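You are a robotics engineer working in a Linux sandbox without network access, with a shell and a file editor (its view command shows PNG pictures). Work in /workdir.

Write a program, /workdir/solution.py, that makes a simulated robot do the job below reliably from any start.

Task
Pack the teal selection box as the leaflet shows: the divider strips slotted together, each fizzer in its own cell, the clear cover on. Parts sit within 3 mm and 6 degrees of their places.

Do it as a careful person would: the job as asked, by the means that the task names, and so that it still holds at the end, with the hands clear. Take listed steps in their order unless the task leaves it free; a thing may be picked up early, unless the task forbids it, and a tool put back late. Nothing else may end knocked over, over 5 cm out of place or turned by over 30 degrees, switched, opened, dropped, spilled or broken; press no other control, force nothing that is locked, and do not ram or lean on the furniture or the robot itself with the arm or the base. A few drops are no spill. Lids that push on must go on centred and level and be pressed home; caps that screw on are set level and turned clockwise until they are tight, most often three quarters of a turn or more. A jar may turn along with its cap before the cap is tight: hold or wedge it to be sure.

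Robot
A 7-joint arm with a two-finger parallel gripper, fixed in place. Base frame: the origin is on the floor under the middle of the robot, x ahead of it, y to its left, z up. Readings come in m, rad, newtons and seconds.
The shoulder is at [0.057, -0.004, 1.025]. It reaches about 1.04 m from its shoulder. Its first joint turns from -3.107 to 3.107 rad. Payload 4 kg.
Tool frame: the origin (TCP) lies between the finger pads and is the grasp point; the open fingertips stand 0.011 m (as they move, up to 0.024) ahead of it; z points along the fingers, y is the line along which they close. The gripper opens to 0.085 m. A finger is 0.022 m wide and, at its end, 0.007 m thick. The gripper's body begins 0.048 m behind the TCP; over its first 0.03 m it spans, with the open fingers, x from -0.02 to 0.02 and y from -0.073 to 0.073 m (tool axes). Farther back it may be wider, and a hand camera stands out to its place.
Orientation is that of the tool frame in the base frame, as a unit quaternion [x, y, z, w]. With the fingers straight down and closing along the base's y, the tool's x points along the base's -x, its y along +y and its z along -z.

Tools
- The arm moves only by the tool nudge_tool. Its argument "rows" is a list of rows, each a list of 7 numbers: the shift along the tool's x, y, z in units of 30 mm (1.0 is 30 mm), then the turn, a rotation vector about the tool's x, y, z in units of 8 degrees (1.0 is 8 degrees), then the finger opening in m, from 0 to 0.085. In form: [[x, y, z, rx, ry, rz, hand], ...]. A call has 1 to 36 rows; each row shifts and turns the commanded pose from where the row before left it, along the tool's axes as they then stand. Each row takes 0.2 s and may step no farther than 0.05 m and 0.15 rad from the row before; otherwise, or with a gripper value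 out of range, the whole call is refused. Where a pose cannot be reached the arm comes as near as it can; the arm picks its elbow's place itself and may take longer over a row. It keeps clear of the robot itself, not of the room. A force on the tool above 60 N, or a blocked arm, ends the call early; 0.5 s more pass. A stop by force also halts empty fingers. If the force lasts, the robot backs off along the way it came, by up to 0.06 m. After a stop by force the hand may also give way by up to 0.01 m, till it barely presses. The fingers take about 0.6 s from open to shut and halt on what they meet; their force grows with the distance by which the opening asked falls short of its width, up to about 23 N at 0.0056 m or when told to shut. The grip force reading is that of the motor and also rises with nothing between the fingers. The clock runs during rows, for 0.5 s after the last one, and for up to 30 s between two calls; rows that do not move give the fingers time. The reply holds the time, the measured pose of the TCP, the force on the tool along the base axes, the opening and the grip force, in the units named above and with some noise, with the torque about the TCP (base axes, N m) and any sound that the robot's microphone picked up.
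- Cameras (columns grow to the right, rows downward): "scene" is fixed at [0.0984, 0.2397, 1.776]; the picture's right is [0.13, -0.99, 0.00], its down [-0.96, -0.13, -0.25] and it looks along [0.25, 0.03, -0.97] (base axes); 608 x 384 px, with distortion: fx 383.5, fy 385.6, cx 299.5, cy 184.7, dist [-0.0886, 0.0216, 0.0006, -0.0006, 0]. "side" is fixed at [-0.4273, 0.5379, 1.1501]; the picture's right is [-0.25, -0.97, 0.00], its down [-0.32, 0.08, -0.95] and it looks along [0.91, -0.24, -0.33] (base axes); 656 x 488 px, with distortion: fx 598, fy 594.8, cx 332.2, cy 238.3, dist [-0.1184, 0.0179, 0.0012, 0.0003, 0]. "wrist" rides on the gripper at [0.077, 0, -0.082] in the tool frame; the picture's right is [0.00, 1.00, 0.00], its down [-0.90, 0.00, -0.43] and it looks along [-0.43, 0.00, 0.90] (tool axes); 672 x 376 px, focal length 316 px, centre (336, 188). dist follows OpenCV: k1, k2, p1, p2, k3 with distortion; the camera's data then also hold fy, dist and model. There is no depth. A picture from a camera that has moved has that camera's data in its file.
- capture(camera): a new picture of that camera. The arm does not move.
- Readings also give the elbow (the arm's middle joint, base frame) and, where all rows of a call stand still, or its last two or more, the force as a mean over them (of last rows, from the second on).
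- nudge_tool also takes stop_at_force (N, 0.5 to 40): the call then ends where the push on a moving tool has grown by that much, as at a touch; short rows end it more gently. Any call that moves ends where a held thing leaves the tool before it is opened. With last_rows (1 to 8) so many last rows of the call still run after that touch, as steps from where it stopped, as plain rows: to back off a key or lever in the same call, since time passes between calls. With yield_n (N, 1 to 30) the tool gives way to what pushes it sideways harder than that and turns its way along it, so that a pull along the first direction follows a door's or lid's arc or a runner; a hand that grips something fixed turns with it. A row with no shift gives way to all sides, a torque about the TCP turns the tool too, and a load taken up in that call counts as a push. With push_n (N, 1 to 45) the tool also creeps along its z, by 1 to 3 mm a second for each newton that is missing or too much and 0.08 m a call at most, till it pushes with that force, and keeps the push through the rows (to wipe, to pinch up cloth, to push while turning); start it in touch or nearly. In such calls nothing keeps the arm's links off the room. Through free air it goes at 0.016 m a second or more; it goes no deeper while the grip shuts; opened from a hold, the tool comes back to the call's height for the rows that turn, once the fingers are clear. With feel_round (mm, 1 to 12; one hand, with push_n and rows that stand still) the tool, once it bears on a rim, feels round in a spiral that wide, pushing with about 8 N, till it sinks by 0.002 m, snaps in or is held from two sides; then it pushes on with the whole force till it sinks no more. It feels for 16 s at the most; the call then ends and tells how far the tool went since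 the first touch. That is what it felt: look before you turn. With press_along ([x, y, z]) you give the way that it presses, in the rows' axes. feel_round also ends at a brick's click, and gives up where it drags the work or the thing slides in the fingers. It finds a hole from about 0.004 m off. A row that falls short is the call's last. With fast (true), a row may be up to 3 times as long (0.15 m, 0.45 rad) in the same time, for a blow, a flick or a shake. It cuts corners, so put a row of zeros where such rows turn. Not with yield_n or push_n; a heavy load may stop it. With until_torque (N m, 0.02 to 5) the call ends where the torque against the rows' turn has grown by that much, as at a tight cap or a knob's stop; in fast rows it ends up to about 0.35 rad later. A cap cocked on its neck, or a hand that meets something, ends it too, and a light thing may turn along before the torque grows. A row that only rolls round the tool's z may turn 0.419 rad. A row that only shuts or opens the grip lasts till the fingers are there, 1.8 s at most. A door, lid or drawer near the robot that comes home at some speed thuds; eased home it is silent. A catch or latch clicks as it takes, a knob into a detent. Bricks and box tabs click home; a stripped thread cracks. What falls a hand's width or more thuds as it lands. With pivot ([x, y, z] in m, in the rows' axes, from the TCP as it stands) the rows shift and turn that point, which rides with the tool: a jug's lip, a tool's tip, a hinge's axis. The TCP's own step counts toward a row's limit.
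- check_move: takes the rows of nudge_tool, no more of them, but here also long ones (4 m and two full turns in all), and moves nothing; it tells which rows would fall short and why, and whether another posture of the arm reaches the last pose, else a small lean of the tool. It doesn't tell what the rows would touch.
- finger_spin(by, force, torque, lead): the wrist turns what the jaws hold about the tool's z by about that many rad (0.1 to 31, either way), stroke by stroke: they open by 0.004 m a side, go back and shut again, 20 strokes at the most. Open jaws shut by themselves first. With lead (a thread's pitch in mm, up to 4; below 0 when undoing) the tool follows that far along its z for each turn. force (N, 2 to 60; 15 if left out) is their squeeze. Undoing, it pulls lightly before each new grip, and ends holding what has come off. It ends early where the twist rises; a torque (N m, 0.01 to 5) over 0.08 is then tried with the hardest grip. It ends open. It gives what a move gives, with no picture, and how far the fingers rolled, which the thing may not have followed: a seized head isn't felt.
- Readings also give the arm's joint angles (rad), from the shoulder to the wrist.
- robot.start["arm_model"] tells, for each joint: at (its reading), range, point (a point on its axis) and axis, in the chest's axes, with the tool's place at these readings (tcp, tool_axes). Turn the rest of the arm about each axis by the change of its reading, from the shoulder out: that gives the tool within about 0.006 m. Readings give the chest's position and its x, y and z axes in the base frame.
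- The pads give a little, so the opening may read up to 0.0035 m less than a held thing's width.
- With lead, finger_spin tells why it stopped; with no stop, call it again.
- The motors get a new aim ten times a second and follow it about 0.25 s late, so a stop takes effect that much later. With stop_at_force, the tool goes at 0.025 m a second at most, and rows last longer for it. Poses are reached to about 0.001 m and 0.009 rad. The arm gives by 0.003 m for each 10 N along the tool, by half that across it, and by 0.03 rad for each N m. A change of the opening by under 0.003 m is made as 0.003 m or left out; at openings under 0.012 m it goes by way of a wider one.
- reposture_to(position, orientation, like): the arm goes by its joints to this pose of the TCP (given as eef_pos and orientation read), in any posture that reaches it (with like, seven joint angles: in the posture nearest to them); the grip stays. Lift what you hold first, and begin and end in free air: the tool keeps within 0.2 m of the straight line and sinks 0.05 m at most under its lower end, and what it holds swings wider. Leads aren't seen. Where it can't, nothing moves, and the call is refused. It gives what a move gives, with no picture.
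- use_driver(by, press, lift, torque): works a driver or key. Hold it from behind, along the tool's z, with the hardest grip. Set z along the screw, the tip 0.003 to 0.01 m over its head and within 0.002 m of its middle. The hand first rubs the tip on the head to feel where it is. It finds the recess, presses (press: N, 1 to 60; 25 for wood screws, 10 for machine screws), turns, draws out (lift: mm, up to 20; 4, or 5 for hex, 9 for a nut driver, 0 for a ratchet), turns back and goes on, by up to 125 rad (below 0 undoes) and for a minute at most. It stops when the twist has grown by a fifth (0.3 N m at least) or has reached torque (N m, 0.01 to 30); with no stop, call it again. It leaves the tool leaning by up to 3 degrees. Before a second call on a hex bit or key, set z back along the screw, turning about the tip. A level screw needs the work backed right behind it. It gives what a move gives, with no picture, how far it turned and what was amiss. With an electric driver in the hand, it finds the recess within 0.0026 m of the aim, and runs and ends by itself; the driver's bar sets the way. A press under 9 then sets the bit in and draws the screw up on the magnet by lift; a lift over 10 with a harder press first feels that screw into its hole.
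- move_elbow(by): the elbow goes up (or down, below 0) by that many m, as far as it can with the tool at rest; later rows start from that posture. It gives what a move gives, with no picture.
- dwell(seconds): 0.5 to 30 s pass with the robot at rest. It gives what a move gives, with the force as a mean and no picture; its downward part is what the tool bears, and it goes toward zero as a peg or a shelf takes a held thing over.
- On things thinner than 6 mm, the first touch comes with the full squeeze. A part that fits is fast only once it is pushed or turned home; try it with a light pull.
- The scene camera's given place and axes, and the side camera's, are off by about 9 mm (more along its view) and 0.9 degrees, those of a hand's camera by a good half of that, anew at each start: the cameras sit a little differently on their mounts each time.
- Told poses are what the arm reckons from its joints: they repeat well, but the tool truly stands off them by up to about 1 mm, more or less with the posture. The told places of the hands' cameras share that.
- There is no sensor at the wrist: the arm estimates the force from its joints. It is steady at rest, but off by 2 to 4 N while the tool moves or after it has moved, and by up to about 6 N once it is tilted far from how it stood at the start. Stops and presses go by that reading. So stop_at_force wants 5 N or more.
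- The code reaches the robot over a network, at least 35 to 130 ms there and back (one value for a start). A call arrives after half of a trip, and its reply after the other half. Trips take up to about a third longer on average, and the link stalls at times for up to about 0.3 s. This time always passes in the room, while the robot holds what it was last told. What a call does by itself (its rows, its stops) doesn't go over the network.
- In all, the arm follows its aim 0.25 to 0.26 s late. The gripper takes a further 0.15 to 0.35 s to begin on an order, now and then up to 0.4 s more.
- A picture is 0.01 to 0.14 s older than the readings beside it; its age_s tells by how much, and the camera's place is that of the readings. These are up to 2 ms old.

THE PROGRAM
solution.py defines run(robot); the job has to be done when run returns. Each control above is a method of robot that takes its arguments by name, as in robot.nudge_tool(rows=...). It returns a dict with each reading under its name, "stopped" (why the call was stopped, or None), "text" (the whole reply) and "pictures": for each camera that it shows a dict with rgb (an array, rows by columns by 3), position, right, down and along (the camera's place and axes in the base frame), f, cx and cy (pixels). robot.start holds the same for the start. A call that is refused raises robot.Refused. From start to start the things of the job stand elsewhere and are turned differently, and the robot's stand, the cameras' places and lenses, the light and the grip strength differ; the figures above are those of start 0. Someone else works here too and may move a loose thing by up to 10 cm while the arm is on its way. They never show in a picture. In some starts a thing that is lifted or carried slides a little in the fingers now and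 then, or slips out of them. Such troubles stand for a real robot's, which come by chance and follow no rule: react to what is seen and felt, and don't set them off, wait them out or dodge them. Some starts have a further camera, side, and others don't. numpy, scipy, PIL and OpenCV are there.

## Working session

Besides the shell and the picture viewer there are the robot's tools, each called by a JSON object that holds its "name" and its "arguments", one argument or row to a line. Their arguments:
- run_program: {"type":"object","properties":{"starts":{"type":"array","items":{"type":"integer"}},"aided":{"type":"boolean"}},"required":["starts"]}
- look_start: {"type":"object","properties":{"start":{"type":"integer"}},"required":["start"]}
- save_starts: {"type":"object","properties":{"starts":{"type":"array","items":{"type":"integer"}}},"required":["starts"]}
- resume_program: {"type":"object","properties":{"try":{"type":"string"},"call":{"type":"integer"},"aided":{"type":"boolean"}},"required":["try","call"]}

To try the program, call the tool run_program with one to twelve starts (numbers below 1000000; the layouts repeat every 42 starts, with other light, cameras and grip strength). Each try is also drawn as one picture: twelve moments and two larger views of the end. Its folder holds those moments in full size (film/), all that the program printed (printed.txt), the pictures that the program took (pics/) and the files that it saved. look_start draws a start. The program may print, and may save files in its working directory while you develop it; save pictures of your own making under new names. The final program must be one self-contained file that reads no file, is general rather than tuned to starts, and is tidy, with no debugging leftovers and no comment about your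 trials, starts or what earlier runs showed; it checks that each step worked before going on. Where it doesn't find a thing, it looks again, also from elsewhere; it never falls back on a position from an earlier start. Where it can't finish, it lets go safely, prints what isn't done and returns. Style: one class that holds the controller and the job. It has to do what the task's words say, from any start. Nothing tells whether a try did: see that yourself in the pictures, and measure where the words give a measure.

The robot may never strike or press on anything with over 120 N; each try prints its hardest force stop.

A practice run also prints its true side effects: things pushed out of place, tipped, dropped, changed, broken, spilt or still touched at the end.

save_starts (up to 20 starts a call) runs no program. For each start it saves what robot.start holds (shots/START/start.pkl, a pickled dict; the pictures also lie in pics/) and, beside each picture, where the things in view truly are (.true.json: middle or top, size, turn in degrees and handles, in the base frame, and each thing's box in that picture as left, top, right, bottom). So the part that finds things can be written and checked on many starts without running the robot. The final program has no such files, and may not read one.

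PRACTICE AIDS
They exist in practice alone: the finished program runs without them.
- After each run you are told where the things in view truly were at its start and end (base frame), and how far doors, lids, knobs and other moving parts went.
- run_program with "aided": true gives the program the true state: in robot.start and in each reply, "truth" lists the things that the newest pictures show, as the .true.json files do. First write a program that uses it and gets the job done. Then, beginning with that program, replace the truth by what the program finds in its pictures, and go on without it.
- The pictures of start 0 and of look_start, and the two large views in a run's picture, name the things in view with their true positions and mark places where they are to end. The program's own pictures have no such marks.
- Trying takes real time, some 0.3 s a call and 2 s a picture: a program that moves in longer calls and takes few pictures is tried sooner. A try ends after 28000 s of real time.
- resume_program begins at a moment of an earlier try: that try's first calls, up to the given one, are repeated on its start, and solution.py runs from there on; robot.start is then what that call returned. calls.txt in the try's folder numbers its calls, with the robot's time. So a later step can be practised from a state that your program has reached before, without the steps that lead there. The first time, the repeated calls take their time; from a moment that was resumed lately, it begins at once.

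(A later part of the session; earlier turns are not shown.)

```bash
    def refit(self, part, views, start, freedom, reaches, axes=None):
        return self.fit(views, start, partial(part.seek, part), freedom, reaches, axes)

    def take(self, part, grasp, width):
        """Comes down on a grasp, shuts the fingers and lifts; false if the part isn't in them."""
        opening = self.opening
        self.move(grasp @ pose(z=-0.02))
        self.move(grasp, grasp, step=0.004, stop_at_force=8)
        self.note("at grasp", inverse(grasp) @ self.tool)
        if np.linalg.norm(self.tool[:3, 3] - grasp[:3, 3]) > 0.003 or not max(width - 0.006, MM) < self.grip(0) < width + 0.004:
            self.note("missed", self.reading["grip_width"], width)
            self.release(opening)
            return False
        self.part, self.held = part, inverse(self.tool) @ part.frame
        self.held[1, 3] = (inverse(grasp) @ part.frame)[1, 3]
        self.note("T:gripped", part, self.tool @ self.held, self.reading["grip_width"], width, self.reading["finger_force"], self.held)
        self.move(shifted(self.tool, UP * 0.015), step=0.005)
        return self.holding()

    def holding(self):
        """Whether the part is still in the fingers; if it isn't, notes where it left them."""
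        if self.part is not None and self.reading["stopped"]:
            self.grip(0)
        if self.part is not None and self.reading["grip_width"] < MM:
            self.note("LOST", self.part.name, self.tool)
            self.part.frame, self.part = self.tool @ self.held, None
        return self.part is not None

    def carry(self, goal, move):
        """Moves a held part, going on after a stop; false if it is lost on the way."""
        for _ in range(3):
            arrived = move(goal)
            if not self.holding() or arrived:
                return self.holding()
        raise RuntimeError("the arm could not carry the " + self.part.name)

    def release(self, opening):
        if self.part is not None:
            self.part.frame, self.part = self.tool @ self.held, None
        self.grip(opening)
        self.move(self.tool @ pose(z=-0.035), step=0.01)

    def best_place(self, part, held):
        """Of a part's equal places in the box, the one that the arm reaches best, after its cost."""
        tools = [self.box @ part.place @ spin @ inverse(held) for spin in part.turns]
        costs = [self.strain(tool) + 1000 * max(0.006 - self.back_gap(apply(tool, corners(hand_blocks(0.04)))), 0)
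                 for tool in tools]
        return min(costs), part.place @ part.turns[np.argmin(costs)]

    def see_held(self, view):
        part = self.part
        frame, share = self.refit(part, [view], view.tool @ self.held, part.play, (8, 5, 3, 3),
                                  pose(yaw=heading_of(view.tool)))
        self.note("T:held", part, frame, share, inverse(view.tool @ self.held) @ frame)
        if share > 0.5:
            self.held = inverse(view.tool) @ frame
        if part is not self.cover:
            self.blank(view, apply(frame, part.points), 3)

    def bring(self, heights):
        """Takes the held part over its place, measuring it and the box at each height on the way down.

        Gives the tool's pose with the part in its place, or None if the part is lost."""
        level = 0
        for _ in range(len(heights) + 4):
            if level == 0:
                place = self.best_place(self.part, self.held)[1]
            goal = shifted(self.box @ place @ inverse(self.held), UP * heights[level])
            if not self.carry(goal, self.move if level else self.travel):
                return None
            view = self.look()
            self.see_held(view)
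            if self.watch_box(view, level > 0):
                level += 1
            else:
                self.find_box()
                level = 0
                if not self.holding():
                    return None
            if level == len(heights):
                return self.box @ place @ inverse(self.held)
        raise RuntimeError("the box could not be seen under the " + self.part.name)

    def ease_in(self, seat, swing, force):
        """Down to a seat, circling a little so that the held part finds its way in; gives the height left."""
        heights = np.arange(self.tool[2, 3] - seat[2, 3], 0.002, -0.00035)
        way = [shifted(seat, (swing * np.cos(k), swing * np.sin(k), height)) for k, height in enumerate(heights)]
        self.follow(way + [shifted(seat, UP * height * MM) for height in (1.5, 1, 0, -1, -1.5, -1.5)], stop_at_force=force)
        self.note("eased", swing, inverse(seat) @ self.tool, self.reading["ft_force"], self.reading["moment"])
        return self.tool[2, 3] - seat[2, 3]

    def misplacement(self, part):
        """How far a part is from the nearest of its places, in length and in angle."""
        errors = [inverse(self.box @ part.place @ spin) @ part.frame for spin in part.turns]
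        error = min(errors, key=lambda error: abs(yaw_of(error)))
        self.note("T:misplacement", part, part.frame, error)
        angle = tilt_of(error) if len(errors) > 6 else np.linalg.norm(rotvec(error))
        return np.linalg.norm(error[:3, 3]), angle

    def view_round(self, point, distance, stands):
        """Pictures of a point from several (turn from facing the robot, lean) stands."""
        views = []
        for spin, lean in stands:
            self.travel(self.aim(point, distance, yaw_of(self.leaflet) + (spin - 90) * DEG, lean))
            views.append(self.look())
        return views
E
rm src/e_strip.py src/f_fizz.py
cat > src/f_strip.py <<'E'

    # ------------------------------------------------------------------ the dividers

    def seek_strip(self, strip, view, frame, reach):
        """Seeks the whole outline of a held strip, and the top edge of one that stands."""
        half, side = strip.length / 2, STRIP_THICK / 2
        if strip is self.part:
            outline = box_sides((half, side), -STRIP_HEIGHT, 0, apply(inverse(frame), self.eye(view)[:3, 3]))
            balance = np.exp(-np.insert(self.white, 1, 0))
            return self.edges(view, frame, outline, lambda rgb: (contrast(rgb * balance), white_cue(rgb)[1]), reach)
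        stops = [-half, half]
        if strip.length == LONG:
            stops = np.sort(np.r_[stops, grid(PITCH[0] * np.arange(-1, 2), [-0.0026, 0.0026]).sum(1)])
        lines = []
        for a, b in np.reshape(stops, (-1, 2)):
            lines += [((a + 0.003, s * side, 0), (b - 0.003, s * side, 0), (0, s, 0), int((b - a) / 0.004)) for s in (1, -1)]
            lines += [((x, -side / 3, 0), (x, side / 3, 0), (s, 0, 0), 4) for x, s in ((a, -1), (b, 1))]
        return self.edges(view, frame, segments(lines), white_cue, reach)

    def find_rack(self):
        """Finds the strips that are still on their board, by the pattern of their top edges."""
        waiting = [strip for strip in self.strips if not strip.packed]
        patches = [(strip.rack[0], strip.rack[1] + aside, strip.length / 2, 0.0015, weight / len(waiting))
                   for strip in waiting for aside, weight in ((0, 1), (0.008, -0.24), (-0.008, -0.24))]
        for across in (0.3, 0.2, 0.4, -0.3):
            point = self.box[:3, 3] + across * self.leaflet[:3, 0] - 0.04 * self.leaflet[:3, 1]
            view, = self.view_round(point, 0.36, [(0, 0.3)])
            rgb, free, places = self.plan_view(view, point, 0.25, BOARD + STRIP_HEIGHT, 0.0012)
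            low = np.log(rgb.min(-1) + 20)
            ridge = ramp(low - cv2.morphologyEx(low, cv2.MORPH_OPEN, np.ones((6, 6))), 0.05, 0.35) * free
            score, frame = self.match(ridge, places, patches, yaw_of(self.leaflet) + np.arange(-24, 25, 1.5) * DEG)
            self.note("rack", score, frame)
            if score > 0.4:
                for strip in waiting:
                    strip.frame = frame @ pose(*strip.rack)
                return
        raise RuntimeError("the divider strips were not found")

    def pick_strip(self, strip):
        """Takes a standing strip so that its near end is right under the camera."""
        grasps = [spin @ hand_pose((0.07 - strip.length / 2, 0, 0.011 * np.sin(lean) - 0.0125), 0, lean) @ pose(z=-finger_reach(0))
                  for spin in strip.turns for lean in np.arange(0, 31, 5) * DEG]
        grasp = min(grasps, key=lambda grasp: self.strain(strip.frame @ grasp) + self.best_place(strip, inverse(grasp))[0]
                    + 2 * np.arccos(-grasp[2, 2]))
        self.opening = 0.014
        for move, back, up, doubt in ((self.travel, 0.02, 0.07, 0.006), (self.move, 0, 0.026, 0.002)):
            move(strip.frame @ grasp @ pose(x=back, z=-up))
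            frame, share = self.refit(strip, [self.look()], strip.frame, (doubt, doubt, 0, 0, 0, 6 * doubt), (8, 5, 3, 3))
            self.note("T:strip", strip, frame, share, inverse(strip.frame) @ frame)
            if share < 0.5:
                return False
            strip.frame = frame
        return self.take(strip, strip.frame @ grasp, STRIP_THICK)

    def insert_strip(self):
        for swing in (0.0008, 0.0014, 0.002):
            seat = self.bring((0.07, 0.03))
            if seat is None:
                return
            self.move(shifted(seat, UP * 0.026))
            if self.ease_in(seat, swing, 10) < 0.0025 or not self.holding():
                break
        self.release(0.014)

    def check_strip(self, strip):
        """Measures a strip in the box from both sides; true if it is seated."""
        seat = self.box @ strip.place
        heading = min((yaw_of(seat), yaw_of(seat) + np.pi), key=lambda a: abs(wrap(a - heading_of(self.tool))))
        views = []
        for aside in (-0.06, 0.06):
            self.travel(self.aim(seat[:3, 3], 0.1 + strip.length / 2, heading, 0.25, aside))
            views.append(self.look())
            if not self.watch_box(views[-1]):
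                self.find_box()
        frame, share = self.refit(strip, views, self.box @ strip.place, (0.002, 0.002, 0.003, 0, 0.03, 0.02), (6, 4, 3, 3))
        self.note("check", share)
        if share < 0.5:
            return False
        strip.frame = frame
        length, angle = self.misplacement(strip)
        return length < 0.0025 and angle * strip.length < 0.003

    def fit_dividers(self):
        self.find_rack()
        for strip in self.strips:
            for _ in range(4):
                if not self.pick_strip(strip):
                    self.find_rack()
                    continue
                self.insert_strip()
                strip.packed = self.check_strip(strip)
                if strip.packed:
                    break
            else:
                raise RuntimeError("the " + strip.name + " could not be seated")
E
cat > src/g_fizz.py <<'E'

    # ------------------------------------------------------------------ seeing the fizzers

    def tint(self, fizzer, rgb):
        """How far colours are from a fizzer's, which may be paler or deeper by the light."""
        seen = chroma(rgb) - self.white
        depth = np.clip(seen @ fizzer.colour / (fizzer.colour @ fizzer.colour), 0.78, 1.6)
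        off = np.linalg.norm(seen - depth[..., None] * fizzer.colour, axis=-1) / (0.6 + 0.4 * depth)
        return off + 0.2 * ramp(rgb.max(-1), 55, 25)

    def seek_fizzer(self, fizzer, view, frame, reach):
        """Seeks the outline where rays from the middle last cross the edges of the fizzer's hull."""
        rings = fizzer.points.reshape(4, -1, 3)
        starts, ends = np.vstack([*rings, *rings[:-1]]), np.vstack([*np.roll(rings, 1, 1), *rings[1:]])
        angles = np.arange(72) * 5 * DEG + 0.01
        rays = np.c_[np.cos(angles), np.sin(angles)].astype(np.float32)
        across = rays[:, ::-1] * np.float32([1, -1])
        centre = self.project(view, frame[:3, 3])
        a, b = ((self.project(view, apply(frame, p)) - centre).T.astype(np.float32) for p in (starts, ends))
        share = across @ a / (across @ (a - b) + 1e-9)
        outermost = np.where((share >= 0) & (share <= 1), rays @ a + share * (rays @ (b - a)), -1).argmax(1)
        tangents = (ends - starts)[outermost]
        points = starts[outermost] + share[np.arange(len(rays)), outermost, None] * tangents
        return self.edges(view, frame, (points, tangents, points),
                          lambda rgb: (contrast(rgb), 0.5 + 0.5 * ramp(self.tint(fizzer, rgb), 0.35, 0.1)), reach)

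    def spot_fizzer(self, fizzer, view, middle, half):
        """Places where a patch of a fizzer's colour and size stands out, best first, after their scores."""
        rgb, free, places = self.plan_view(view, middle, half, 0.024, 0.002)
        like = ramp(self.tint(fizzer, cv2.GaussianBlur(rgb, (0, 0), 0.8)), 0.13, 0.05) * free
        radius = np.hypot(*np.mgrid[-17:18, -17:18]) * 0.002
        disc, ring = radius < 0.016, (radius > 0.026) & (radius < 0.034)
        score = cv2.filter2D(like, -1, disc / disc.sum() - 1.5 * ring / ring.sum())
        peaks = (score == cv2.dilate(score, np.ones((17, 17)))) & (score > 0.25)
        spots = sorted(zip(score[peaks], places[peaks]), key=lambda spot: -spot[0])
        return [(value, place) for value, place in spots if self.back_gap(place[None] - UP * 0.02) > 0.004]

    def fizzer_guesses(self, fizzer, point):
        """Poses in which a fizzer may rest at a point: upright, on its head, tilted, or on a side."""
        period = 2 * np.pi / len(fizzer.turns)
        yaws = np.arange(0, period - 1e-6, period / np.ceil(period / (30.1 * DEG)))
        tilts = [(0, 0, 0), (np.pi, 0, 0), (0.35, 0, 0), (-0.35, 0, 0), (0, 0.35, 0), (0, -0.35, 0)]
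        rolls = {"heart": (0, 125, -125), "egg": (90, -90)}.get(fizzer.shape, (fizzer.closing / DEG + 90,))
        return ([pose(*point) @ turn(tilt) @ pose(yaw=yaw) for yaw in yaws for tilt in tilts]
                + [pose(*point, yaw) @ turn([-np.pi / 2, 0, 0]) @ pose(yaw=roll * DEG)
                   for yaw in np.arange(12) * 30 * DEG for roll in rolls])

    def measure_fizzer(self, fizzer, views, point):
        """The best of all resting poses near a point, and the share of its outline that is seen."""
        matrix, vector = np.eye(3) * 0.01, point * 0.01
        for view in views:
            eye = self.eye(view)[:3, 3]
            for _, spot in self.spot_fizzer(fizzer, view, point, 0.05)[:1]:
                off_ray = np.eye(3) - np.outer(spot - eye, spot - eye) / np.sum((spot - eye) ** 2)
                matrix, vector = matrix + off_ray, vector + off_ray @ eye
        freedom = (0.004, 0.004, 0.004, 0.1, 0.1, 0.2)
        fits = [self.refit(fizzer, views, guess, freedom, (11, 7, 5))
                for guess in self.fizzer_guesses(fizzer, np.linalg.solve(matrix, vector))]
        fits.sort(key=lambda fit: -fit[1])
        fits = [self.refit(fizzer, views, frame, freedom, (7, 5, 4, 4)) for frame, _ in fits[:10]]
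        fits += [self.refit(fizzer, views, frame @ turn([0, np.pi, 0]), freedom, (7, 5, 4, 4)) for frame, _ in fits[:3]]

        def merit(fit):
            foot = apply(fit[0], fizzer.points)[:, 2].min() - TABLE
            rests = (FLOOR,) if self.over_box(fit[0][:3, 3]) else (0, BOARD)
            return fit[1] + 0.02 * fit[0][2, 2] - 0.06 * ramp(np.abs(foot - np.array(rests)).min(), 0.001, 0.003)

        self.note("fits", [(round(tilt_of(f[0]) / DEG), f[1], merit(f)) for f in sorted(fits, key=merit)[::-1][:7]])
        return max(fits, key=merit)

    def over_box(self, point):
        return np.all(np.abs(apply(inverse(self.box), point)[:2]) < TRAY)

    def survey_fizzers(self, point, distance=0.34):
        """Notes where the loose fizzers show in a picture over a point."""
        view, = self.view_round(point, distance, [(0, 0.3)])
        self.note_fizzers(view, point, distance)
        return view

    def note_fizzers(self, view, point, half):
        for fizzer in self.fizzers:
            if not fizzer.packed:
                spots = [spot for score, spot in self.spot_fizzer(fizzer, view, point, half) if score > 0.5]
                if spots and (fizzer.spot is None or min(np.linalg.norm(np.array(spots) - fizzer.spot, axis=1)) > 0.02):
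                    fizzer.spot = spots[0]

    def fizzer_leads(self, fizzer):
        """Places to look for a fizzer: where it was last, then what shows in pictures along the table."""
        if fizzer.spot is not None:
            yield fizzer.spot
        for across, back in ((-0.27, -0.02), (-0.08, -0.06), (-0.4, -0.06), (-0.2, 0.04), (0.2, -0.04)):
            point = self.box[:3, 3] + across * self.leaflet[:3, 0] + back * self.leaflet[:3, 1]
            spots = self.spot_fizzer(fizzer, self.survey_fizzers(point), point, 0.34)
            self.note("leads", spots[:3])
            yield from (spot for _, spot in spots[:2])

    def find_fizzer(self, fizzer):
        self.opening = WIDE
        for point in self.fizzer_leads(fizzer):
            top, = self.view_round(point, 0.19, [(0, 0.35)])
            spots = self.spot_fizzer(fizzer, top, point, 0.13)
            if not spots:
                continue
            point = max(spots, key=lambda spot: spot[0] - 5 * np.linalg.norm(spot[1] - point))[1]
            self.note_fizzers(top, point, 0.13)
            views = [top] + self.view_round(point, 0.17, [(-70, -0.15), (70, -0.15)])
            frame, share = self.measure_fizzer(fizzer, views, point)
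            self.note("T:fizzer", fizzer, frame, share)
            if share > 0.62:
                fizzer.frame, fizzer.spot = frame, frame[:3, 3]
                return
        raise RuntimeError("the " + fizzer.name + " was not found")

    # ------------------------------------------------------------------ packing the fizzers

    def fizzer_grasps(self, fizzer):
        """Ways to take a fizzer where it rests: cost, tool pose and width."""
        frame = fizzer.frame
        if abs(frame[2, 2]) > 0.65:
            base = frame if frame[2, 2] > 0 else frame @ turn([0, np.pi, 0])
            headings = {round(fizzer.closing / DEG + 360 / len(fizzer.turns) * k + flip) % 360
                        for k in range(len(fizzer.turns)) for flip in (90, 270)}
            depths = ((-0.0045, 0), (-0.007, 1.5), (-0.009, 3))
        else:
            base, headings = pose(*frame[:3, 3], np.arctan2(frame[1, 2], frame[0, 2])), (0, 90, 180, 270)
            depths = ((0.004, 0), (0.001, 0.5), (-0.004, 2), (-0.008, 3))
        for heading, lean in grid(list(headings), np.arange(-20, 56, 5)) * DEG:
            tool = base @ hand_pose((0, 0, 0), heading, lean)
            across = apply(inverse(tool) @ frame, fizzer.points)[:, 1]
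            for depth, cost in depths:
                grasp = tool @ pose(y=(across.max() + across.min()) / 2, z=depth - finger_reach(np.ptp(across)))
                yield cost + abs(lean) + self.strain(grasp), grasp, np.ptp(across)

    def fits_cell(self, held):
        """Whether a fizzer held like this can go straight into its cell."""
        return held[2, 2] < -np.cos(32 * DEG)

    def tilt_left(self, held, lean):
        """A cost for how a held fizzer would stand when let go at this lean of the hand."""
        tilt = tilt_of(hand_pose((0, 0, 0), 0, lean) @ held)
        return 2 * tilt + 6 * ramp(tilt, 25 * DEG, 45 * DEG) + 6 * ramp(tilt, 115 * DEG, 135 * DEG)

    def plan_grasp(self, fizzer):
        """The best grasp and opening, for the pick as for what has to follow it."""
        best = (np.inf,)
        for cost, grasp, width in sorted(self.fizzer_grasps(fizzer), key=lambda option: option[0]):
            if cost > best[0]:
                break
            held = inverse(grasp) @ fizzer.frame
            if self.fits_cell(held):
                cost += self.best_place(fizzer, held)[0] + 4 * np.arccos(min(-held[2, 2], 1))
            else:
                cost += 6 + min(self.tilt_left(held, lean) for lean in SET_DOWN_LEANS)
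            for room, tight in ((0.013, 0), (0.007, 0.7)):
                if cost + tight < best[0]:
                    total = cost + tight + self.crowding(grasp, width + room, fizzer)
                    best = min(best, (total, grasp, width, width + room), key=lambda option: option[0])
        self.note("grasp", best[0], best[1], inverse(best[1]) @ fizzer.frame, best[2:])
        if best[0] > 45:
            raise RuntimeError("the " + fizzer.name + " is out of the fingers' reach")
        return best[1:]

    def bare_spots(self):
        """Places near the box where the red table top is bare, after the room around them."""
        point = self.box[:3, 3] - 0.08 * self.leaflet[:3, 0] - 0.07 * self.leaflet[:3, 1]
        rgb, free, places = self.plan_view(self.survey_fizzers(point), point, 0.2, 0, 0.003)
        bare = (chroma(cv2.GaussianBlur(rgb, (0, 0), 1))[..., 0] - self.white[0] > 0.5) & (free > 0.5)
        for fizzer in self.fizzers:
            if fizzer.spot is not None:
                bare &= np.linalg.norm(places[..., :2] - fizzer.spot[:2], axis=2) > 0.025
        room = cv2.distanceTransform(np.pad(bare, 1).astype(np.uint8), cv2.DIST_L2, 5)[1:-1:4, 1:-1:4] * 0.003
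        roomy = np.argsort(-room, axis=None)[:30]
        return list(zip(room.ravel()[roomy], places[::4, ::4].reshape(-1, 3)[roomy]))

    def set_down(self, spots):
        """Puts the held fizzer on the table, turned as nearly upright as the hand can."""
        fizzer, options = self.part, []
        opening = self.reading["grip_width"] + 0.016
        for heading, lean in grid(np.arange(12) * 30 * DEG, SET_DOWN_LEANS):
            tool = hand_pose((0, 0, 0), heading, lean)
            low = min(apply(tool @ self.held, fizzer.points)[:, 2].min(),
                      apply(tool, corners(hand_blocks(opening)))[:, 2].min() - BOARD - MM)
            for room, spot in spots:
                goal = shifted(tool, spot - (tool @ self.held)[:3, 3] * (1, 1, 0) - UP * low)
                options.append((self.tilt_left(self.held, lean) + self.strain(goal) + 6 * ramp(room, 0.05, 0.02)
                                + self.crowding(goal, opening, fizzer), goal))
        cost, goal = min(options, key=lambda option: option[0])
        self.note("set down", cost, goal, goal @ self.held, tilt_of(goal @ self.held) / DEG)
        if self.carry(shifted(goal, UP * 0.015), self.travel):
            self.move(goal, step=0.003, stop_at_force=7)
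            self.release(opening)

    def move_fizzer(self, fizzer):
        """Takes a measured fizzer to its cell, or a step nearer to standing; true if it was let go in its cell."""
        grasp, width, opening = self.plan_grasp(fizzer)
        held = inverse(grasp) @ fizzer.frame
        spots = None if self.fits_cell(held) else self.bare_spots()
        self.opening = opening
        self.travel(grasp @ pose(z=-0.05))
        frame, share = self.refit(fizzer, [self.look()], fizzer.frame, (0.001, 0.001, 0, 0, 0, 0.02), (5, 4, 3),
                                  pose())
        self.note("T:before grasp", fizzer, frame, share, inverse(fizzer.frame) @ frame)
        if share < 0.5:
            return False
        fizzer.frame = frame
        if not self.take(fizzer, frame @ inverse(held), width):
            return False
        if spots is not None:
            self.set_down(spots)
            return False
        seat = self.bring((0.065, 0.033))
        if seat is None:
            return False
        tips = apply(seat, corners(hand_blocks(width)))[:, 2].min()
        goal = shifted(seat, UP * max(TABLE + RIM + 0.0007 - tips, 0))
        self.move(shifted(goal, UP * 0.012), step=0.008)
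        self.move(goal, goal, step=0.003, stop_at_force=7)
        self.note("placed", inverse(seat) @ self.tool, inverse(goal) @ self.tool)
        if not self.holding():
            return False
        self.release(width + 0.006)
        return True

    def check_fizzer(self, fizzer):
        """Measures a fizzer in its cell from above; true if it sits in its place."""
        self.travel(self.aim((self.box @ fizzer.place)[:3, 3], 0.165, heading_of(self.tool), 0.35))
        view = self.look()
        if not self.watch_box(view):
            self.find_box()
            return False
        frame, share = self.refit(fizzer, [view], self.box @ fizzer.place, (0.003, 0.003, 0, 0, 0, 0.1), (8, 5, 4, 3))
        self.note("check", share)
        if share < 0.7:
            return False
        fizzer.frame, fizzer.spot = frame, frame[:3, 3]
        return self.sits_well(fizzer)

    def sits_well(self, fizzer):
        length, angle = self.misplacement(fizzer)
        return length < 0.002 and angle < 3.5 * DEG

    def fill_cells(self):
        for fizzer in self.fizzers:
            for _ in range(8):
                self.find_fizzer(fizzer)
                fizzer.packed = self.sits_well(fizzer) or self.move_fizzer(fizzer) and self.check_fizzer(fizzer)
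                fizzer.spot = fizzer.frame[:3, 3]
                if fizzer.packed:
                    break
            else:
                raise RuntimeError("the " + fizzer.name + " could not be put in its place")
E
cat > src/h_cover.py <<'E'

    # ------------------------------------------------------------------ the cover

    def ribbon_cue(self, rgb):
        tint = chroma(rgb) - self.white
        return rgb @ (0.3, -1.3, 1), ramp(tint[..., 0], 0.25, 0.45) * ramp(tint[..., 1], 0.06, 0.16)

    def seek_cover(self, cover, view, frame, reach):
        """Seeks the ribbon, and the faint haze that the clear walls lay over what is behind them."""
        eye = apply(inverse(frame), self.eye(view)[:3, 3])
        lines = [((x * RIBBON, y * 0.016, COVER_HEIGHT), (x * RIBBON, y * (COVER[1] - 0.003), COVER_HEIGHT), (x, 0, 0), 14)
                 for x, y in grid((1, -1), (1, -1))]
        ends = box_sides((RIBBON + 0.002, COVER[1] + 0.0008), 0, COVER_HEIGHT, eye, (1,))
        found = [self.edges(view, frame, outline, cue, reach) for outline, cue in
                 ((segments(lines), self.ribbon_cue), (ends, self.ribbon_cue), (box_sides(COVER, 0, COVER_HEIGHT, eye), haze_cue))]
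        return [np.concatenate(column) for column in zip(*found)]

    def spot_cover(self, view, middle, half, height):
        rgb, free, places = self.plan_view(view, middle, half, height + COVER_HEIGHT + 0.004, 0.002)
        patches = [(0, 0, RIBBON, 0.055, 0.6), (0, 0, 0.02, 0.008, 0.4)]
        patches += [(x, y, 0.006, 0.016, -0.25) for x, y in grid((0.017, -0.017), (0.04, -0.04))]
        score, frame = self.match(self.ribbon_cue(rgb)[1] * free, places, patches, np.arange(0, 180, 3) * DEG)
        return score, shifted(frame, -UP * (COVER_HEIGHT + 0.004))

    def find_cover(self):
        self.opening = WIDE
        points = [self.box[:3, 3] + across * self.leaflet[:3, 0] for across in (0.3, 0.15, 0.42, 0, -0.25)]
        for point in points if self.cover.frame is None else [self.cover.frame[:3, 3]] + points:
            view, = self.view_round(point, 0.36, [(0, 0.3)])
            score, frame = self.spot_cover(view, point, 0.3, BOARD)
            self.note("cover spot", score, frame)
            if score < 0.45:
                continue
            point = frame[:3, 3] + UP * COVER_HEIGHT
            views = self.view_round(point, 0.22, [(0, 0.35), (-80, 0.1), (80, 0.1)])
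            fits = [self.refit(self.cover, views, self.spot_cover(views[0], point, 0.1, height)[1],
                               (0.005, 0.005, 0.005, 0.05, 0.05, 0.05), (16, 10, 6, 4, 3)) for height in (BOARD, 0.02, 0.036)]
            frame, share = max(fits, key=lambda fit: fit[1])
            self.note("T:cover", self.cover, frame, share)
            if share > 0.5:
                self.cover.frame = frame
                return
        raise RuntimeError("the cover was not found")

    def pick_cover(self):
        """Takes the cover by its bow, leaning enough for the camera to see its near end."""
        cover = self.cover
        grasps = [spin @ hand_pose((0, 0, COVER_HEIGHT + 0.003 + 0.011 * np.sin(lean)), 0, lean) @ pose(z=-finger_reach(BOW))
                  for spin in cover.turns for lean in np.arange(15, 46, 5) * DEG]
        grasp = min(grasps, key=lambda grasp: self.strain(cover.frame @ grasp) + self.best_place(cover, inverse(grasp))[0]
                    + 2 * np.arccos(-grasp[2, 2]))
        self.opening = BOW + 0.016
        self.travel(cover.frame @ grasp @ pose(z=-0.05))
        frame, share = self.refit(cover, [self.look()], cover.frame, (0.002, 0.002, 0, 0, 0, 0.02), (6, 4, 3))
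        self.note("T:before grasp", cover, frame, share, inverse(cover.frame) @ frame)
        if share < 0.45:
            return False
        cover.frame = frame
        return self.take(cover, frame @ grasp, BOW)

    def seat_cover(self):
        for swing in (0.0008, 0.0016, 0.0025):
            seat = self.bring((0.065, 0.032))
            if seat is None:
                return
            self.move(shifted(seat, UP * 0.024))
            if self.ease_in(seat, swing, 12) < 0.003 or not self.holding():
                break
        self.release(BOW + 0.016)

    def check_cover(self):
        seat = self.box @ self.cover.place
        views = self.view_round(seat[:3, 3] + UP * COVER_HEIGHT, 0.22, [(-60, 0), (60, 0)])
        self.watch_box(views[-1])
        frame, share = self.refit(self.cover, views, self.box @ self.cover.place,
                                  (0.003, 0.003, 0.003, 0.03, 0.03, 0.02), (8, 5, 4, 3))
        self.note("check", share)
        if share < 0.5:
            return False
        self.cover.frame = frame
        length, angle = self.misplacement(self.cover)
        return length < 0.0028 and angle < 1.5 * DEG

    def put_cover_on(self):
        for _ in range(5):
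            self.find_cover()
            if self.pick_cover():
                self.seat_cover()
                self.cover.packed = self.check_cover()
                if self.cover.packed:
                    return
        raise RuntimeError("the cover could not be seated")
E
cat > src/z_run.py <<'E'

    # ------------------------------------------------------------------ the job

    def let_go(self):
        """Lowers whatever is still held until it touches, and takes the hand away."""
        if self.holding():
            self.move(shifted(self.tool, UP * (TABLE - self.tool[2, 3])), step=0.005, stop_at_force=6)
            self.release(self.reading["grip_width"] + 0.014)
        self.move(shifted(self.tool, UP * max(TABLE + 0.22 - self.tool[2, 3], 0)))

    def run(self):
        try:
            self.take_stock()
            self.fit_dividers()
            self.fill_cells()
            self.put_cover_on()
            print("The box is packed.")
        except (RuntimeError, self.robot.Refused) as trouble:
            left = [part.name for part in (*self.strips, *self.fizzers, self.cover) if not part.packed]
            print(f"Stopped because {trouble}. Not in place: {', '.join(left)}.")
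        self.let_go()


def run(robot):
    Packer(robot).run()
E
python3 - <<'E'
a=open('/workdir/src/a_head.py').read()
a=a.replace('from types import','from functools import partial\nfrom types import')
a=a.replace('TALL = 0.032\n','TALL = 0.032\nSET_DOWN_LEANS = np.array([-20, 10, 55]) * DEG\n')
open('/workdir/src/a_head.py','w').write(a)
c=open('/workdir/src/c_cam.py').read()
c=c.replace('hand = apply(goal, self.hand_points(WIDE))','hand = apply(goal, corners(hand_blocks(WIDE)))').replace('lift = max(TABLE + 0.06 - hand','lift = max(TABLE + CLEAR - hand')
open('/workdir/src/c_cam.py','w').write(c)
d=open('/workdir/src/d_box.py').read()
i=d.index('    def seek_box'); j=d.index('    def spot_box')
d=d[:i]+'''    def seek_box(self, view, frame, reach, axes=(0, 1)):
        eye = apply(inverse(frame), self.eye(view)[:3, 3])
        return self.edges(view, frame, box_sides(TRAY, PLINTH, RIM, eye, axes), teal_cue, reach)

'''+d[j:]
d=d.replace(', SURVEY - 0.1)',')').replace('lean, aside), 0.12)','lean, aside))').replace('abs(self.turn_to(tool))), 0.12)','abs(self.turn_to(tool))))')
i=d.index('    def watch_box'); j=d.index('    def take_stock')
d=d[:i]+'''    def watch_box(self, view, close=False):
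        """Updates the box's pose from a picture; false if it isn't where it was.

        From afar, sides and ends both have to fit; a close picture may show only some of them."""
        frame, share = self.fit_box(view, self.box, 0.001 if close else 0.01)
        shares = [self.fit([view], frame, partial(self.seek_box, axes=[axis]), np.zeros(6), (3,))[1] for axis in (0, 1)]
        self.note("box", share, shares, inverse(self.box) @ frame)
        if share > 0.4 and (close or min(shares) > 0.3):
            self.box = frame
            return True
        return close

'''+d[j:]
open('/workdir/src/d_box.py','w').write(d)
h=open('/workdir/dev/hooks.py').read()
h=h.replace('''    r = _REC[0]
''','''    r = _REC[0]
    if isinstance(a[0], str) and a[0].startswith("T:"):
        part, frame = a[1], a[2]; a = (a[0][2:], part.name) + a[2:]
        key = {"middle": "short", "left": "short", "right": "short"}.get(part.name.split()[0], part.name.split()[0])
        tr = next((o["truth"] for n, k, o in r.log[::-1] if n == "capture" and o.get("truth")), None) if r else None
        tr = [t for t in (tr["things"] if isinstance(tr, dict) else tr or []) if key in t["name"] and "board" not in t["name"]]
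        if tr:
            lo, hi = part.points.min(0), part.points.max(0) + (UP * 0.0178 if key == "cover" else 0)
            c = apply(frame, (lo + hi) / 2); t = min(tr, key=lambda t: np.linalg.norm(t["centre"] - c))
            a += ("| true-est", np.round((t["centre"] - c) * 1e3, 1), "yaw %.1f" % (wrap(t["yaw"] * DEG - yaw_of(frame), 2 * np.pi / len(part.turns)) / DEG), "tilt %s/%.1f" % (t["tilt"], tilt_of(frame) / DEG))
''')
h=h.replace('''        return "%.4g" % a if abs(a) < 0.1 else "%.2f" % a''','''        return "%.4f" % a if 0 < abs(a) < 0.1 else "%.2f" % a''')
open('/workdir/dev/hooks.py','w').write(h)
E
grep -n "axes" src/c_cam.py; dev/build.sh; cd dev; sed -i 's/z.name not in G/z.shape not in G/; s/G\[z.name\]/G[z.shape]/; s/get(z.name)/get(z.shape)/; s/2\*np.pi\/z.symmetry/2*np.pi\/len(z.turns)/; s/p.seek_fizzer(z)(v,fr,3)/p.seek_fizzer(z,v,fr,3)/; s/z.rings\[3\]\[::3\]/z.points[180::3]/' t6.py; python3 t6.py 011_25 011_10 2>&1 | cut -c1-220
```

```text
122:    def fit(self, views, start, seek, freedom, reaches, axes=None):
123:        """Fits a pose to the edges that seek finds; freedom is the doubt along and about the axes.
127:        basis = np.kron(np.eye(2), (start if axes is None else axes)[:3, :3]) * np.maximum(freedom, 1e-9)
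011_25
  heart fizzer 17 survey ['0.35@117'] near [['0.97@6'], ['0.88@6']]
fits [[15 0.98 1.00] [11 0.89 0.91] [11 0.89 0.91] [164 0.95 0.87] [164 0.95 0.87] [164 0.95 0.87] [164 0.95 0.87]]
        share 0.98 [ 1.289 -0.335 -0.305] tilt 14.6 yaw err -0.3 1.8s
  star fizzer 0 survey ['1.00@2'] near [['0.98@3'], ['0.99@0']]
fits [[0 0.94 0.96] [0 0.94 0.96] [0 0.94 0.96] [0 0.94 0.96] [0 0.94 0.96] [0 0.93 0.95] [0 0.93 0.95]]
        share 0.94 [ 0.148 -1.631 -0.165] tilt 0.1 yaw err -0.1 0.5s
  egg fizzer 0 survey ['0.97@2'] near [['1.00@4'], ['1.00@3']]
fits [[0 1.00 1.02] [0 1.00 1.02] [0 1.00 1.02] [0 1.00 1.02] [0 1.00 1.02] [0 1.00 1.02] [0 1.00 1.02]]
        share 1.00 [ 0.976 -0.192  0.223] tilt 0.3 yaw err 0.3 1.3s
  round fizzer 0 survey ['0.74@6'] near [['0.85@4'], ['0.70@6']]
fits [[1 0.98 1.00] [0 0.98 1.00] [0 0.98 1.00] [1 0.98 1.00] [179 0.99 0.94] [179 0.99 0.94] [179 0.99 0.94]]
        share 0.98 [ 0.645 -0.068  0.106] tilt 0.6 yaw err -0.8 0.4s
  clover fizzer 0 survey ['0.91@3'] near [['0.91@3'], ['0.95@0']]
fits [[0 0.96 0.98] [0 0.96 0.98] [0 0.96 0.98] [0 0.96 0.98] [0 0.96 0.98] [0 0.96 0.98] [0 0.96 0.98]]
        share 0.96 [ 1.004 -0.769 -0.438] tilt 0.2 yaw err 0.3 0.5s
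  flower fizzer 0 survey ['0.93@4'] near [['0.94@3'], ['0.96@0']]
fits [[0 0.95 0.97] [0 0.95 0.97] [0 0.95 0.97] [0 0.95 0.97] [0 0.95 0.97] [180 0.97 0.91] [180 0.97 0.91]]
        share 0.95 [ 1.334 -0.48  -0.069] tilt 0.3 yaw err 0.3 0.4s
  square fizzer 90 survey ['0.79@289', '0.76@6', '0.55@216', '0.53@351'] near [['0.49@2', '0.38@113'], ['0.73@4']]
fits [[4 0.93 0.95] [4 0.93 0.95] [4 0.93 0.95] [4 0.93 0.95] [4 0.93 0.95] [87 0.85 0.81] [176 0.89 0.81]]
        share 0.93 [ 0.806 -1.228  2.921] tilt 3.6 yaw err -0.2 0.5s
  hexagon fizzer 0 survey ['1.00@3', '0.72@200', '0.65@180', '0.65@147'] near [['1.00@4', '1.00@3'], ['1.00@3', '0.41@105']]
fits [[1 0.96 0.98] [0 0.96 0.98] [0 0.96 0.98] [1 0.96 0.98] [0 0.96 0.98] [0 0.96 0.98] [0 0.96 0.98]]
        share 0.96 [ 0.282 -0.012 -0.504] tilt 0.5 yaw err -0.3 0.4s
011_10
  heart fizzer 0 survey ['0.89@5'] near [['0.90@6'], ['0.90@4']]
fits [[1 0.97 0.99] [1 0.97 0.99] [1 0.97 0.98] [1 0.97 0.98] [1 0.97 0.98] [1 0.97 0.98] [1 0.97 0.98]]
        share 0.97 [ 0.734 -0.17  -0.28 ] tilt 0.9 yaw err 0.6 1.4s
  star fizzer 17 survey ['0.98@1'] near [['0.84@2'], ['0.98@0']]
fits [[15 0.93 0.95] [15 0.93 0.95] [15 0.93 0.95] [15 0.93 0.94] [15 0.92 0.94] [15 0.90 0.92] [16 0.90 0.92]]
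        share 0.93 [-1.108 -0.596 -0.835] tilt 15.2 yaw err 1.8 0.5s
  egg fizzer 0 survey ['0.94@2'] near [['1.00@2'], ['0.99@3']]
fits [[1 1.00 1.02] [1 1.00 1.02] [1 1.00 1.02] [1 1.00 1.02] [1 1.00 1.02] [1 1.00 1.02] [1 1.00 1.02]]
        share 1.00 [ 0.084 -0.106  0.21 ] tilt 0.9 yaw err 2.6 1.8s
  round fizzer 0 survey ['0.93@3'] near [['0.94@4'], ['0.95@2']]
fits [[0 1.00 1.02] [0 0.99 1.01] [0 0.99 1.01] [0 0.98 1.00] [0 0.98 1.00] [180 1.00 0.95] [180 1.00 0.95]]
        share 1.00 [ 0.154 -0.267 -0.003] tilt 0.3 yaw err 14.3 0.5s
  clover fizzer 0 survey ['0.88@2'] near [['0.91@3'], ['0.92@2']]
fits [[1 0.95 0.96] [1 0.95 0.96] [1 0.95 0.96] [1 0.95 0.96] [1 0.95 0.96] [1 0.95 0.96] [1 0.94 0.95]]
        share 0.95 [ 0.23   0.626 -0.645] tilt 0.6 yaw err 0.3 0.7s
  flower fizzer 0 survey ['0.98@0'] near [['0.97@3'], ['0.99@0']]
fits [[0 0.99 1.01] [0 0.99 1.01] [0 0.99 1.01] [0 0.99 1.01] [0 0.99 1.01] [0 0.99 1.01] [0 0.99 1.01]]
        share 0.99 [ 0.32  -0.404  0.228] tilt 0.3 yaw err 0.1 0.6s
  square fizzer 21 survey ['0.48@45', '0.47@132', '0.42@96'] near [['0.55@6', '0.31@46'], ['0.94@3', '0.55@55']]
fits [[18 0.95 0.97] [18 0.95 0.97] [18 0.95 0.97] [161 0.97 0.89] [161 0.97 0.89] [161 0.97 0.89] [80 0.70 0.68]]
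        share 0.95 [ 0.556 -0.033 -0.747] tilt 17.6 yaw err -0.9 0.6s
  hexagon fizzer 17 survey ['0.99@4', '0.80@136', '0.64@157', '0.63@180'] near [['1.00@2', '0.65@96'], ['1.00@2', '0.63@116']]
fits [[15 0.98 1.00] [15 0.98 1.00] [15 0.97 0.99] [15 0.97 0.99] [15 0.89 0.91] [164 0.98 0.91] [164 0.98 0.91]]
        share 0.98 [-0.24  -0.1   -0.536] tilt 14.9 yaw err 0.7 0.5s
```

{"name": "run_program", "arguments": {
  "starts": [0,1,25,3],
  "aided": true
}}

```text
start 0: the program ran to its end; ended at 425 s after 242 calls; force stops 0; side effects: none; picture: runs/012_start0/film.png
truly, at the start (base frame, m): selection box middle [0.465, 0.358, 0.754], turned -44.0 degrees; long divider strip middle [0.64, 0.084, 0.758], turned -46.0 degrees; selection box cover middle [0.697, 0.138, 0.774], turned -46.0 degrees; short divider strip middle [0.581, 0.112, 0.758], turned -46.0 degrees; short divider strip middle [0.665, 0.024, 0.758], turned -46.0 degrees; short divider strip middle [0.607, 0.052, 0.758], turned -46.0 degrees; heart fizzer middle [0.25, 0.479, 0.763], turned -51.0 degrees; star fizzer middle [0.388, 0.497, 0.763], turned 32.0 degrees; egg fizzer middle [0.186, 0.436, 0.754], turned 125.0 degrees; round fizzer middle [0.167, 0.556, 0.763], turned -99.0 degrees; clover fizzer middle [0.315, 0.533, 0.763], turned -51.0 degrees; flower fizzer middle [0.263, 0.576, 0.763], turned 74.0 degrees; square fizzer middle [0.327, 0.603, 0.76], turned -49.0 degrees; hexagon fizzer middle [0.248, 0.646, 0.763], turned 147.0 degrees; strip and cover board middle [0.669, 0.111, 0.748], turned -46.0 degrees
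truly, at the end (base frame, m): selection box middle [0.472, 0.353, 0.754], turned -44.0 degrees; long divider strip middle [0.472, 0.353, 0.755], turned -44.0 degrees; selection box cover middle [0.698, 0.139, 0.774], turned -46.0 degrees; short divider strip middle [0.472, 0.353, 0.755], turned 46.0 degrees; short divider strip middle [0.435, 0.389, 0.755], turned 46.0 degrees; short divider strip middle [0.51, 0.317, 0.755], turned 46.0 degrees; heart fizzer middle [0.429, 0.428, 0.76], turned -8.0 degrees; star fizzer middle [0.388, 0.497, 0.763], turned 32.0 degrees; egg fizzer middle [0.186, 0.436, 0.754], turned 125.0 degrees; round fizzer middle [0.167, 0.556, 0.763], turned -99.0 degrees; clover fizzer middle [0.315, 0.533, 0.763], turned -51.0 degrees; flower fizzer middle [0.263, 0.576, 0.763], turned 74.0 degrees; square fizzer middle [0.327, 0.603, 0.76], turned -49.0 degrees; hexagon fizzer middle [0.248, 0.646, 0.763], turned 147.0 degrees; leaflet middle [0.63, 0.475, 0.873], turned -45.0 degrees; fizzer board middle [0.263, 0.53, 0.744], turned -51.0 degrees
truly, parts that move: mould lid turns from 0 (shut) to 172 (open) degrees: -0 at the start, -0 to -0 on the way, -0 at the end; kitchen scale tare button slides from 0 (shut) to 2 (open) mm: -0 at the start, -0 to -0 on the way, -0 at the end
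Stopped because the heart fizzer could not be put in its place. Not in place: heart fizzer, star fizzer, egg fizzer, round fizzer, clover fizzer, flower fizzer, square fizzer, hexagon fizzer, cover.
real 587 s, cpu 34 s, 79 pictures

start 1: the program ran to its end; ended at 257 s after 136 calls; force stops 0; side effects: none; picture: runs/012_start1/film.png
truly, at the start (base frame, m): selection box middle [0.499, 0.41, 0.754], turned -50.0 degrees; long divider strip middle [0.629, 0.169, 0.758], turned -48.0 degrees; selection box cover middle [0.688, 0.222, 0.774], turned -48.0 degrees; short divider strip middle [0.571, 0.199, 0.758], turned -48.0 degrees; short divider strip middle [0.653, 0.108, 0.758], turned -48.0 degrees; short divider strip middle [0.595, 0.138, 0.758], turned -48.0 degrees; heart fizzer middle [0.216, 0.699, 0.759], turned 155.0 degrees; star fizzer middle [0.393, 0.538, 0.763], turned -168.0 degrees; egg fizzer middle [0.172, 0.615, 0.763], turned 144.0 degrees; round fizzer middle [0.265, 0.604, 0.763], turned -47.0 degrees; clover fizzer middle [0.334, 0.584, 0.763], turned -92.0 degrees; flower fizzer middle [0.251, 0.507, 0.763], turned 64.0 degrees; square fizzer middle [0.325, 0.693, 0.756], turned 121.0 degrees; hexagon fizzer middle [0.207, 0.546, 0.763], turned 23.0 degrees; fizzer board middle [0.277, 0.567, 0.744], turned -47.0 degrees; leaflet middle [0.618, 0.557, 0.873], turned -45.0 degrees
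truly, at the end (base frame, m): selection box middle [0.499, 0.41, 0.754], turned -49.0 degrees; long divider strip middle [0.499, 0.41, 0.755], turned 131.0 degrees; selection box cover middle [0.688, 0.222, 0.774], turned -48.0 degrees; short divider strip middle [0.499, 0.41, 0.755], turned 41.0 degrees; short divider strip middle [0.465, 0.449, 0.755], turned 41.0 degrees; short divider strip middle [0.533, 0.371, 0.755], turned 41.0 degrees; heart fizzer middle [0.209, 0.695, 0.758], turned 165.0 degrees; star fizzer middle [0.393, 0.538, 0.763], turned -168.0 degrees; egg fizzer middle [0.172, 0.615, 0.763], turned 144.0 degrees; round fizzer middle [0.265, 0.604, 0.763], turned -47.0 degrees; clover fizzer middle [0.334, 0.584, 0.763], turned -92.0 degrees; flower fizzer middle [0.251, 0.507, 0.763], turned 64.0 degrees; square fizzer middle [0.325, 0.693, 0.756], turned 121.0 degrees; hexagon fizzer middle [0.207, 0.546, 0.763], turned 23.0 degrees; fizzer board middle [0.277, 0.567, 0.744], turned -47.0 degrees; kitchen scale tare button middle [0.302, 0.783, 0.759], slid to -0.0 (shut 0.0, open 0.002)
truly, parts that move: mould lid turns from 0 (shut) to 172 (open) degrees: -0 at the start, -0 to -0 on the way, -0 at the end; kitchen scale tare button slides from 0 (shut) to 2 (open) mm: -0 at the start, -0 to -0 on the way, -0 at the end
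Stopped because the heart fizzer is out of the fingers' reach. Not in place: heart fizzer, star fizzer, egg fizzer, round fizzer, clover fizzer, flower fizzer, square fizzer, hexagon fizzer, cover.
real 386 s, cpu 13 s, 46 pictures

start 25: the program ran to its end; ended at 747 s after 456 calls; force stops 0; side effects: none; picture: runs/012_start25/film.png
truly, at the start (base frame, m): selection box middle [0.534, 0.451, 0.754], turned -47.0 degrees; long divider strip middle [0.673, 0.218, 0.758], turned -45.0 degrees; selection box cover middle [0.729, 0.274, 0.774], turned -45.0 degrees; short divider strip middle [0.614, 0.245, 0.758], turned -45.0 degrees; short divider strip middle [0.7, 0.159, 0.758], turned -45.0 degrees; short divider strip middle [0.641, 0.186, 0.758], turned -45.0 degrees; heart fizzer middle [0.35, 0.452, 0.758], turned -7.0 degrees; star fizzer middle [0.395, 0.556, 0.763], turned -46.0 degrees; egg fizzer middle [0.306, 0.55, 0.763], turned -47.0 degrees; round fizzer middle [0.346, 0.677, 0.763], turned 43.0 degrees; clover fizzer middle [0.383, 0.616, 0.763], turned -52.0 degrees; flower fizzer middle [0.356, 0.514, 0.763], turned -52.0 degrees; square fizzer middle [0.276, 0.772, 0.755], turned 35.0 degrees; hexagon fizzer middle [0.255, 0.602, 0.763], turned -158.0 degrees; strip and cover board middle [0.701, 0.246, 0.748], turned -45.0 degrees; leaflet middle [0.666, 0.581, 0.873], turned -45.0 degrees
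truly, at the end (base frame, m): selection box middle [0.533, 0.451, 0.754], turned -48.0 degrees; long divider strip middle [0.533, 0.451, 0.755], turned 133.0 degrees; selection box cover middle [0.613, 0.379, 0.788], turned 59.0 degrees; short divider strip middle [0.533, 0.452, 0.755], turned 42.0 degrees; short divider strip middle [0.498, 0.49, 0.755], turned 43.0 degrees; short divider strip middle [0.568, 0.413, 0.755], turned 42.0 degrees; heart fizzer middle [0.499, 0.526, 0.76], turned -49.0 degrees; star fizzer middle [0.536, 0.489, 0.76], turned -45.0 degrees; egg fizzer middle [0.567, 0.451, 0.76], turned -45.0 degrees; round fizzer middle [0.605, 0.411, 0.76], turned 27.0 degrees; clover fizzer middle [0.461, 0.493, 0.76], turned -50.0 degrees; flower fizzer middle [0.497, 0.453, 0.76], turned -51.0 degrees; square fizzer middle [0.532, 0.414, 0.76], turned -49.0 degrees; hexagon fizzer middle [0.568, 0.376, 0.76], turned -167.0 degrees; strip and cover board middle [0.701, 0.246, 0.748], turned -45.0 degrees; leaflet middle [0.681, 0.598, 0.873], turned -41.0 degrees
truly, parts that move: kitchen scale tare button slides from 0 (shut) to 2 (open) mm: -0 at the start, -0 to -0 on the way, -0 at the end
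Stopped because the arm could not carry the cover. Not in place: cover.
real 1051 s, cpu 41 s, 150 pictures

start 3: the program ran to its end; ended at 475 s after 241 calls; force stops 0; side effects: none; picture: runs/012_start3/film.png
truly, at the start (base frame, m): selection box middle [0.478, 0.374, 0.754], turned -61.0 degrees; long divider strip middle [0.642, 0.166, 0.758], turned -48.0 degrees; selection box cover middle [0.701, 0.219, 0.774], turned -48.0 degrees; short divider strip middle [0.584, 0.196, 0.758], turned -48.0 degrees; short divider strip middle [0.666, 0.105, 0.758], turned -48.0 degrees; short divider strip middle [0.608, 0.135, 0.758], turned -48.0 degrees; heart fizzer middle [0.245, 0.591, 0.763], turned -66.0 degrees; star fizzer middle [0.381, 0.518, 0.763], turned 158.0 degrees; egg fizzer middle [0.199, 0.618, 0.763], turned -45.0 degrees; round fizzer middle [0.34, 0.579, 0.763], turned 75.0 degrees; clover fizzer middle [0.237, 0.497, 0.759], turned 106.0 degrees; flower fizzer middle [0.322, 0.451, 0.763], turned -88.0 degrees; square fizzer middle [0.233, 0.707, 0.76], turned 141.0 degrees; hexagon fizzer middle [0.144, 0.593, 0.76], turned -145.0 degrees; fizzer board middle [0.295, 0.581, 0.744], turned -45.0 degrees; leaflet middle [0.63, 0.546, 0.873], turned -45.0 degrees
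truly, at the end (base frame, m): selection box middle [0.476, 0.373, 0.754], turned -61.0 degrees; long divider strip middle [0.476, 0.374, 0.755], turned 119.0 degrees; selection box cover middle [0.7, 0.219, 0.774], turned -48.0 degrees; short divider strip middle [0.476, 0.374, 0.755], turned 29.0 degrees; short divider strip middle [0.451, 0.419, 0.755], turned 29.0 degrees; short divider strip middle [0.501, 0.328, 0.755], turned 29.0 degrees; heart fizzer middle [0.345, 0.396, 0.751], turned -110.0 degrees; star fizzer middle [0.381, 0.518, 0.763], turned 158.0 degrees; egg fizzer middle [0.199, 0.618, 0.763], turned -45.0 degrees; round fizzer middle [0.34, 0.579, 0.763], turned 75.0 degrees; clover fizzer middle [0.237, 0.497, 0.759], turned 106.0 degrees; flower fizzer middle [0.322, 0.451, 0.763], turned -88.0 degrees; square fizzer middle [0.233, 0.707, 0.76], turned 141.0 degrees; hexagon fizzer middle [0.144, 0.593, 0.76], turned -145.0 degrees; fizzer board middle [0.295, 0.581, 0.744], turned -45.0 degrees; leaflet middle [0.63, 0.546, 0.873], turned -45.0 degrees
truly, parts that move: kitchen scale tare button slides from 0 (shut) to 2 (open) mm: -0 at the start, -0 to -0 on the way, -0 at the end
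Stopped because the heart fizzer could not be put in its place. Not in place: heart fizzer, star fizzer, egg fizzer, round fizzer, clover fizzer, flower fizzer, square fizzer, hexagon fizzer, cover.
real 614 s, cpu 35 s, 80 pictures
```

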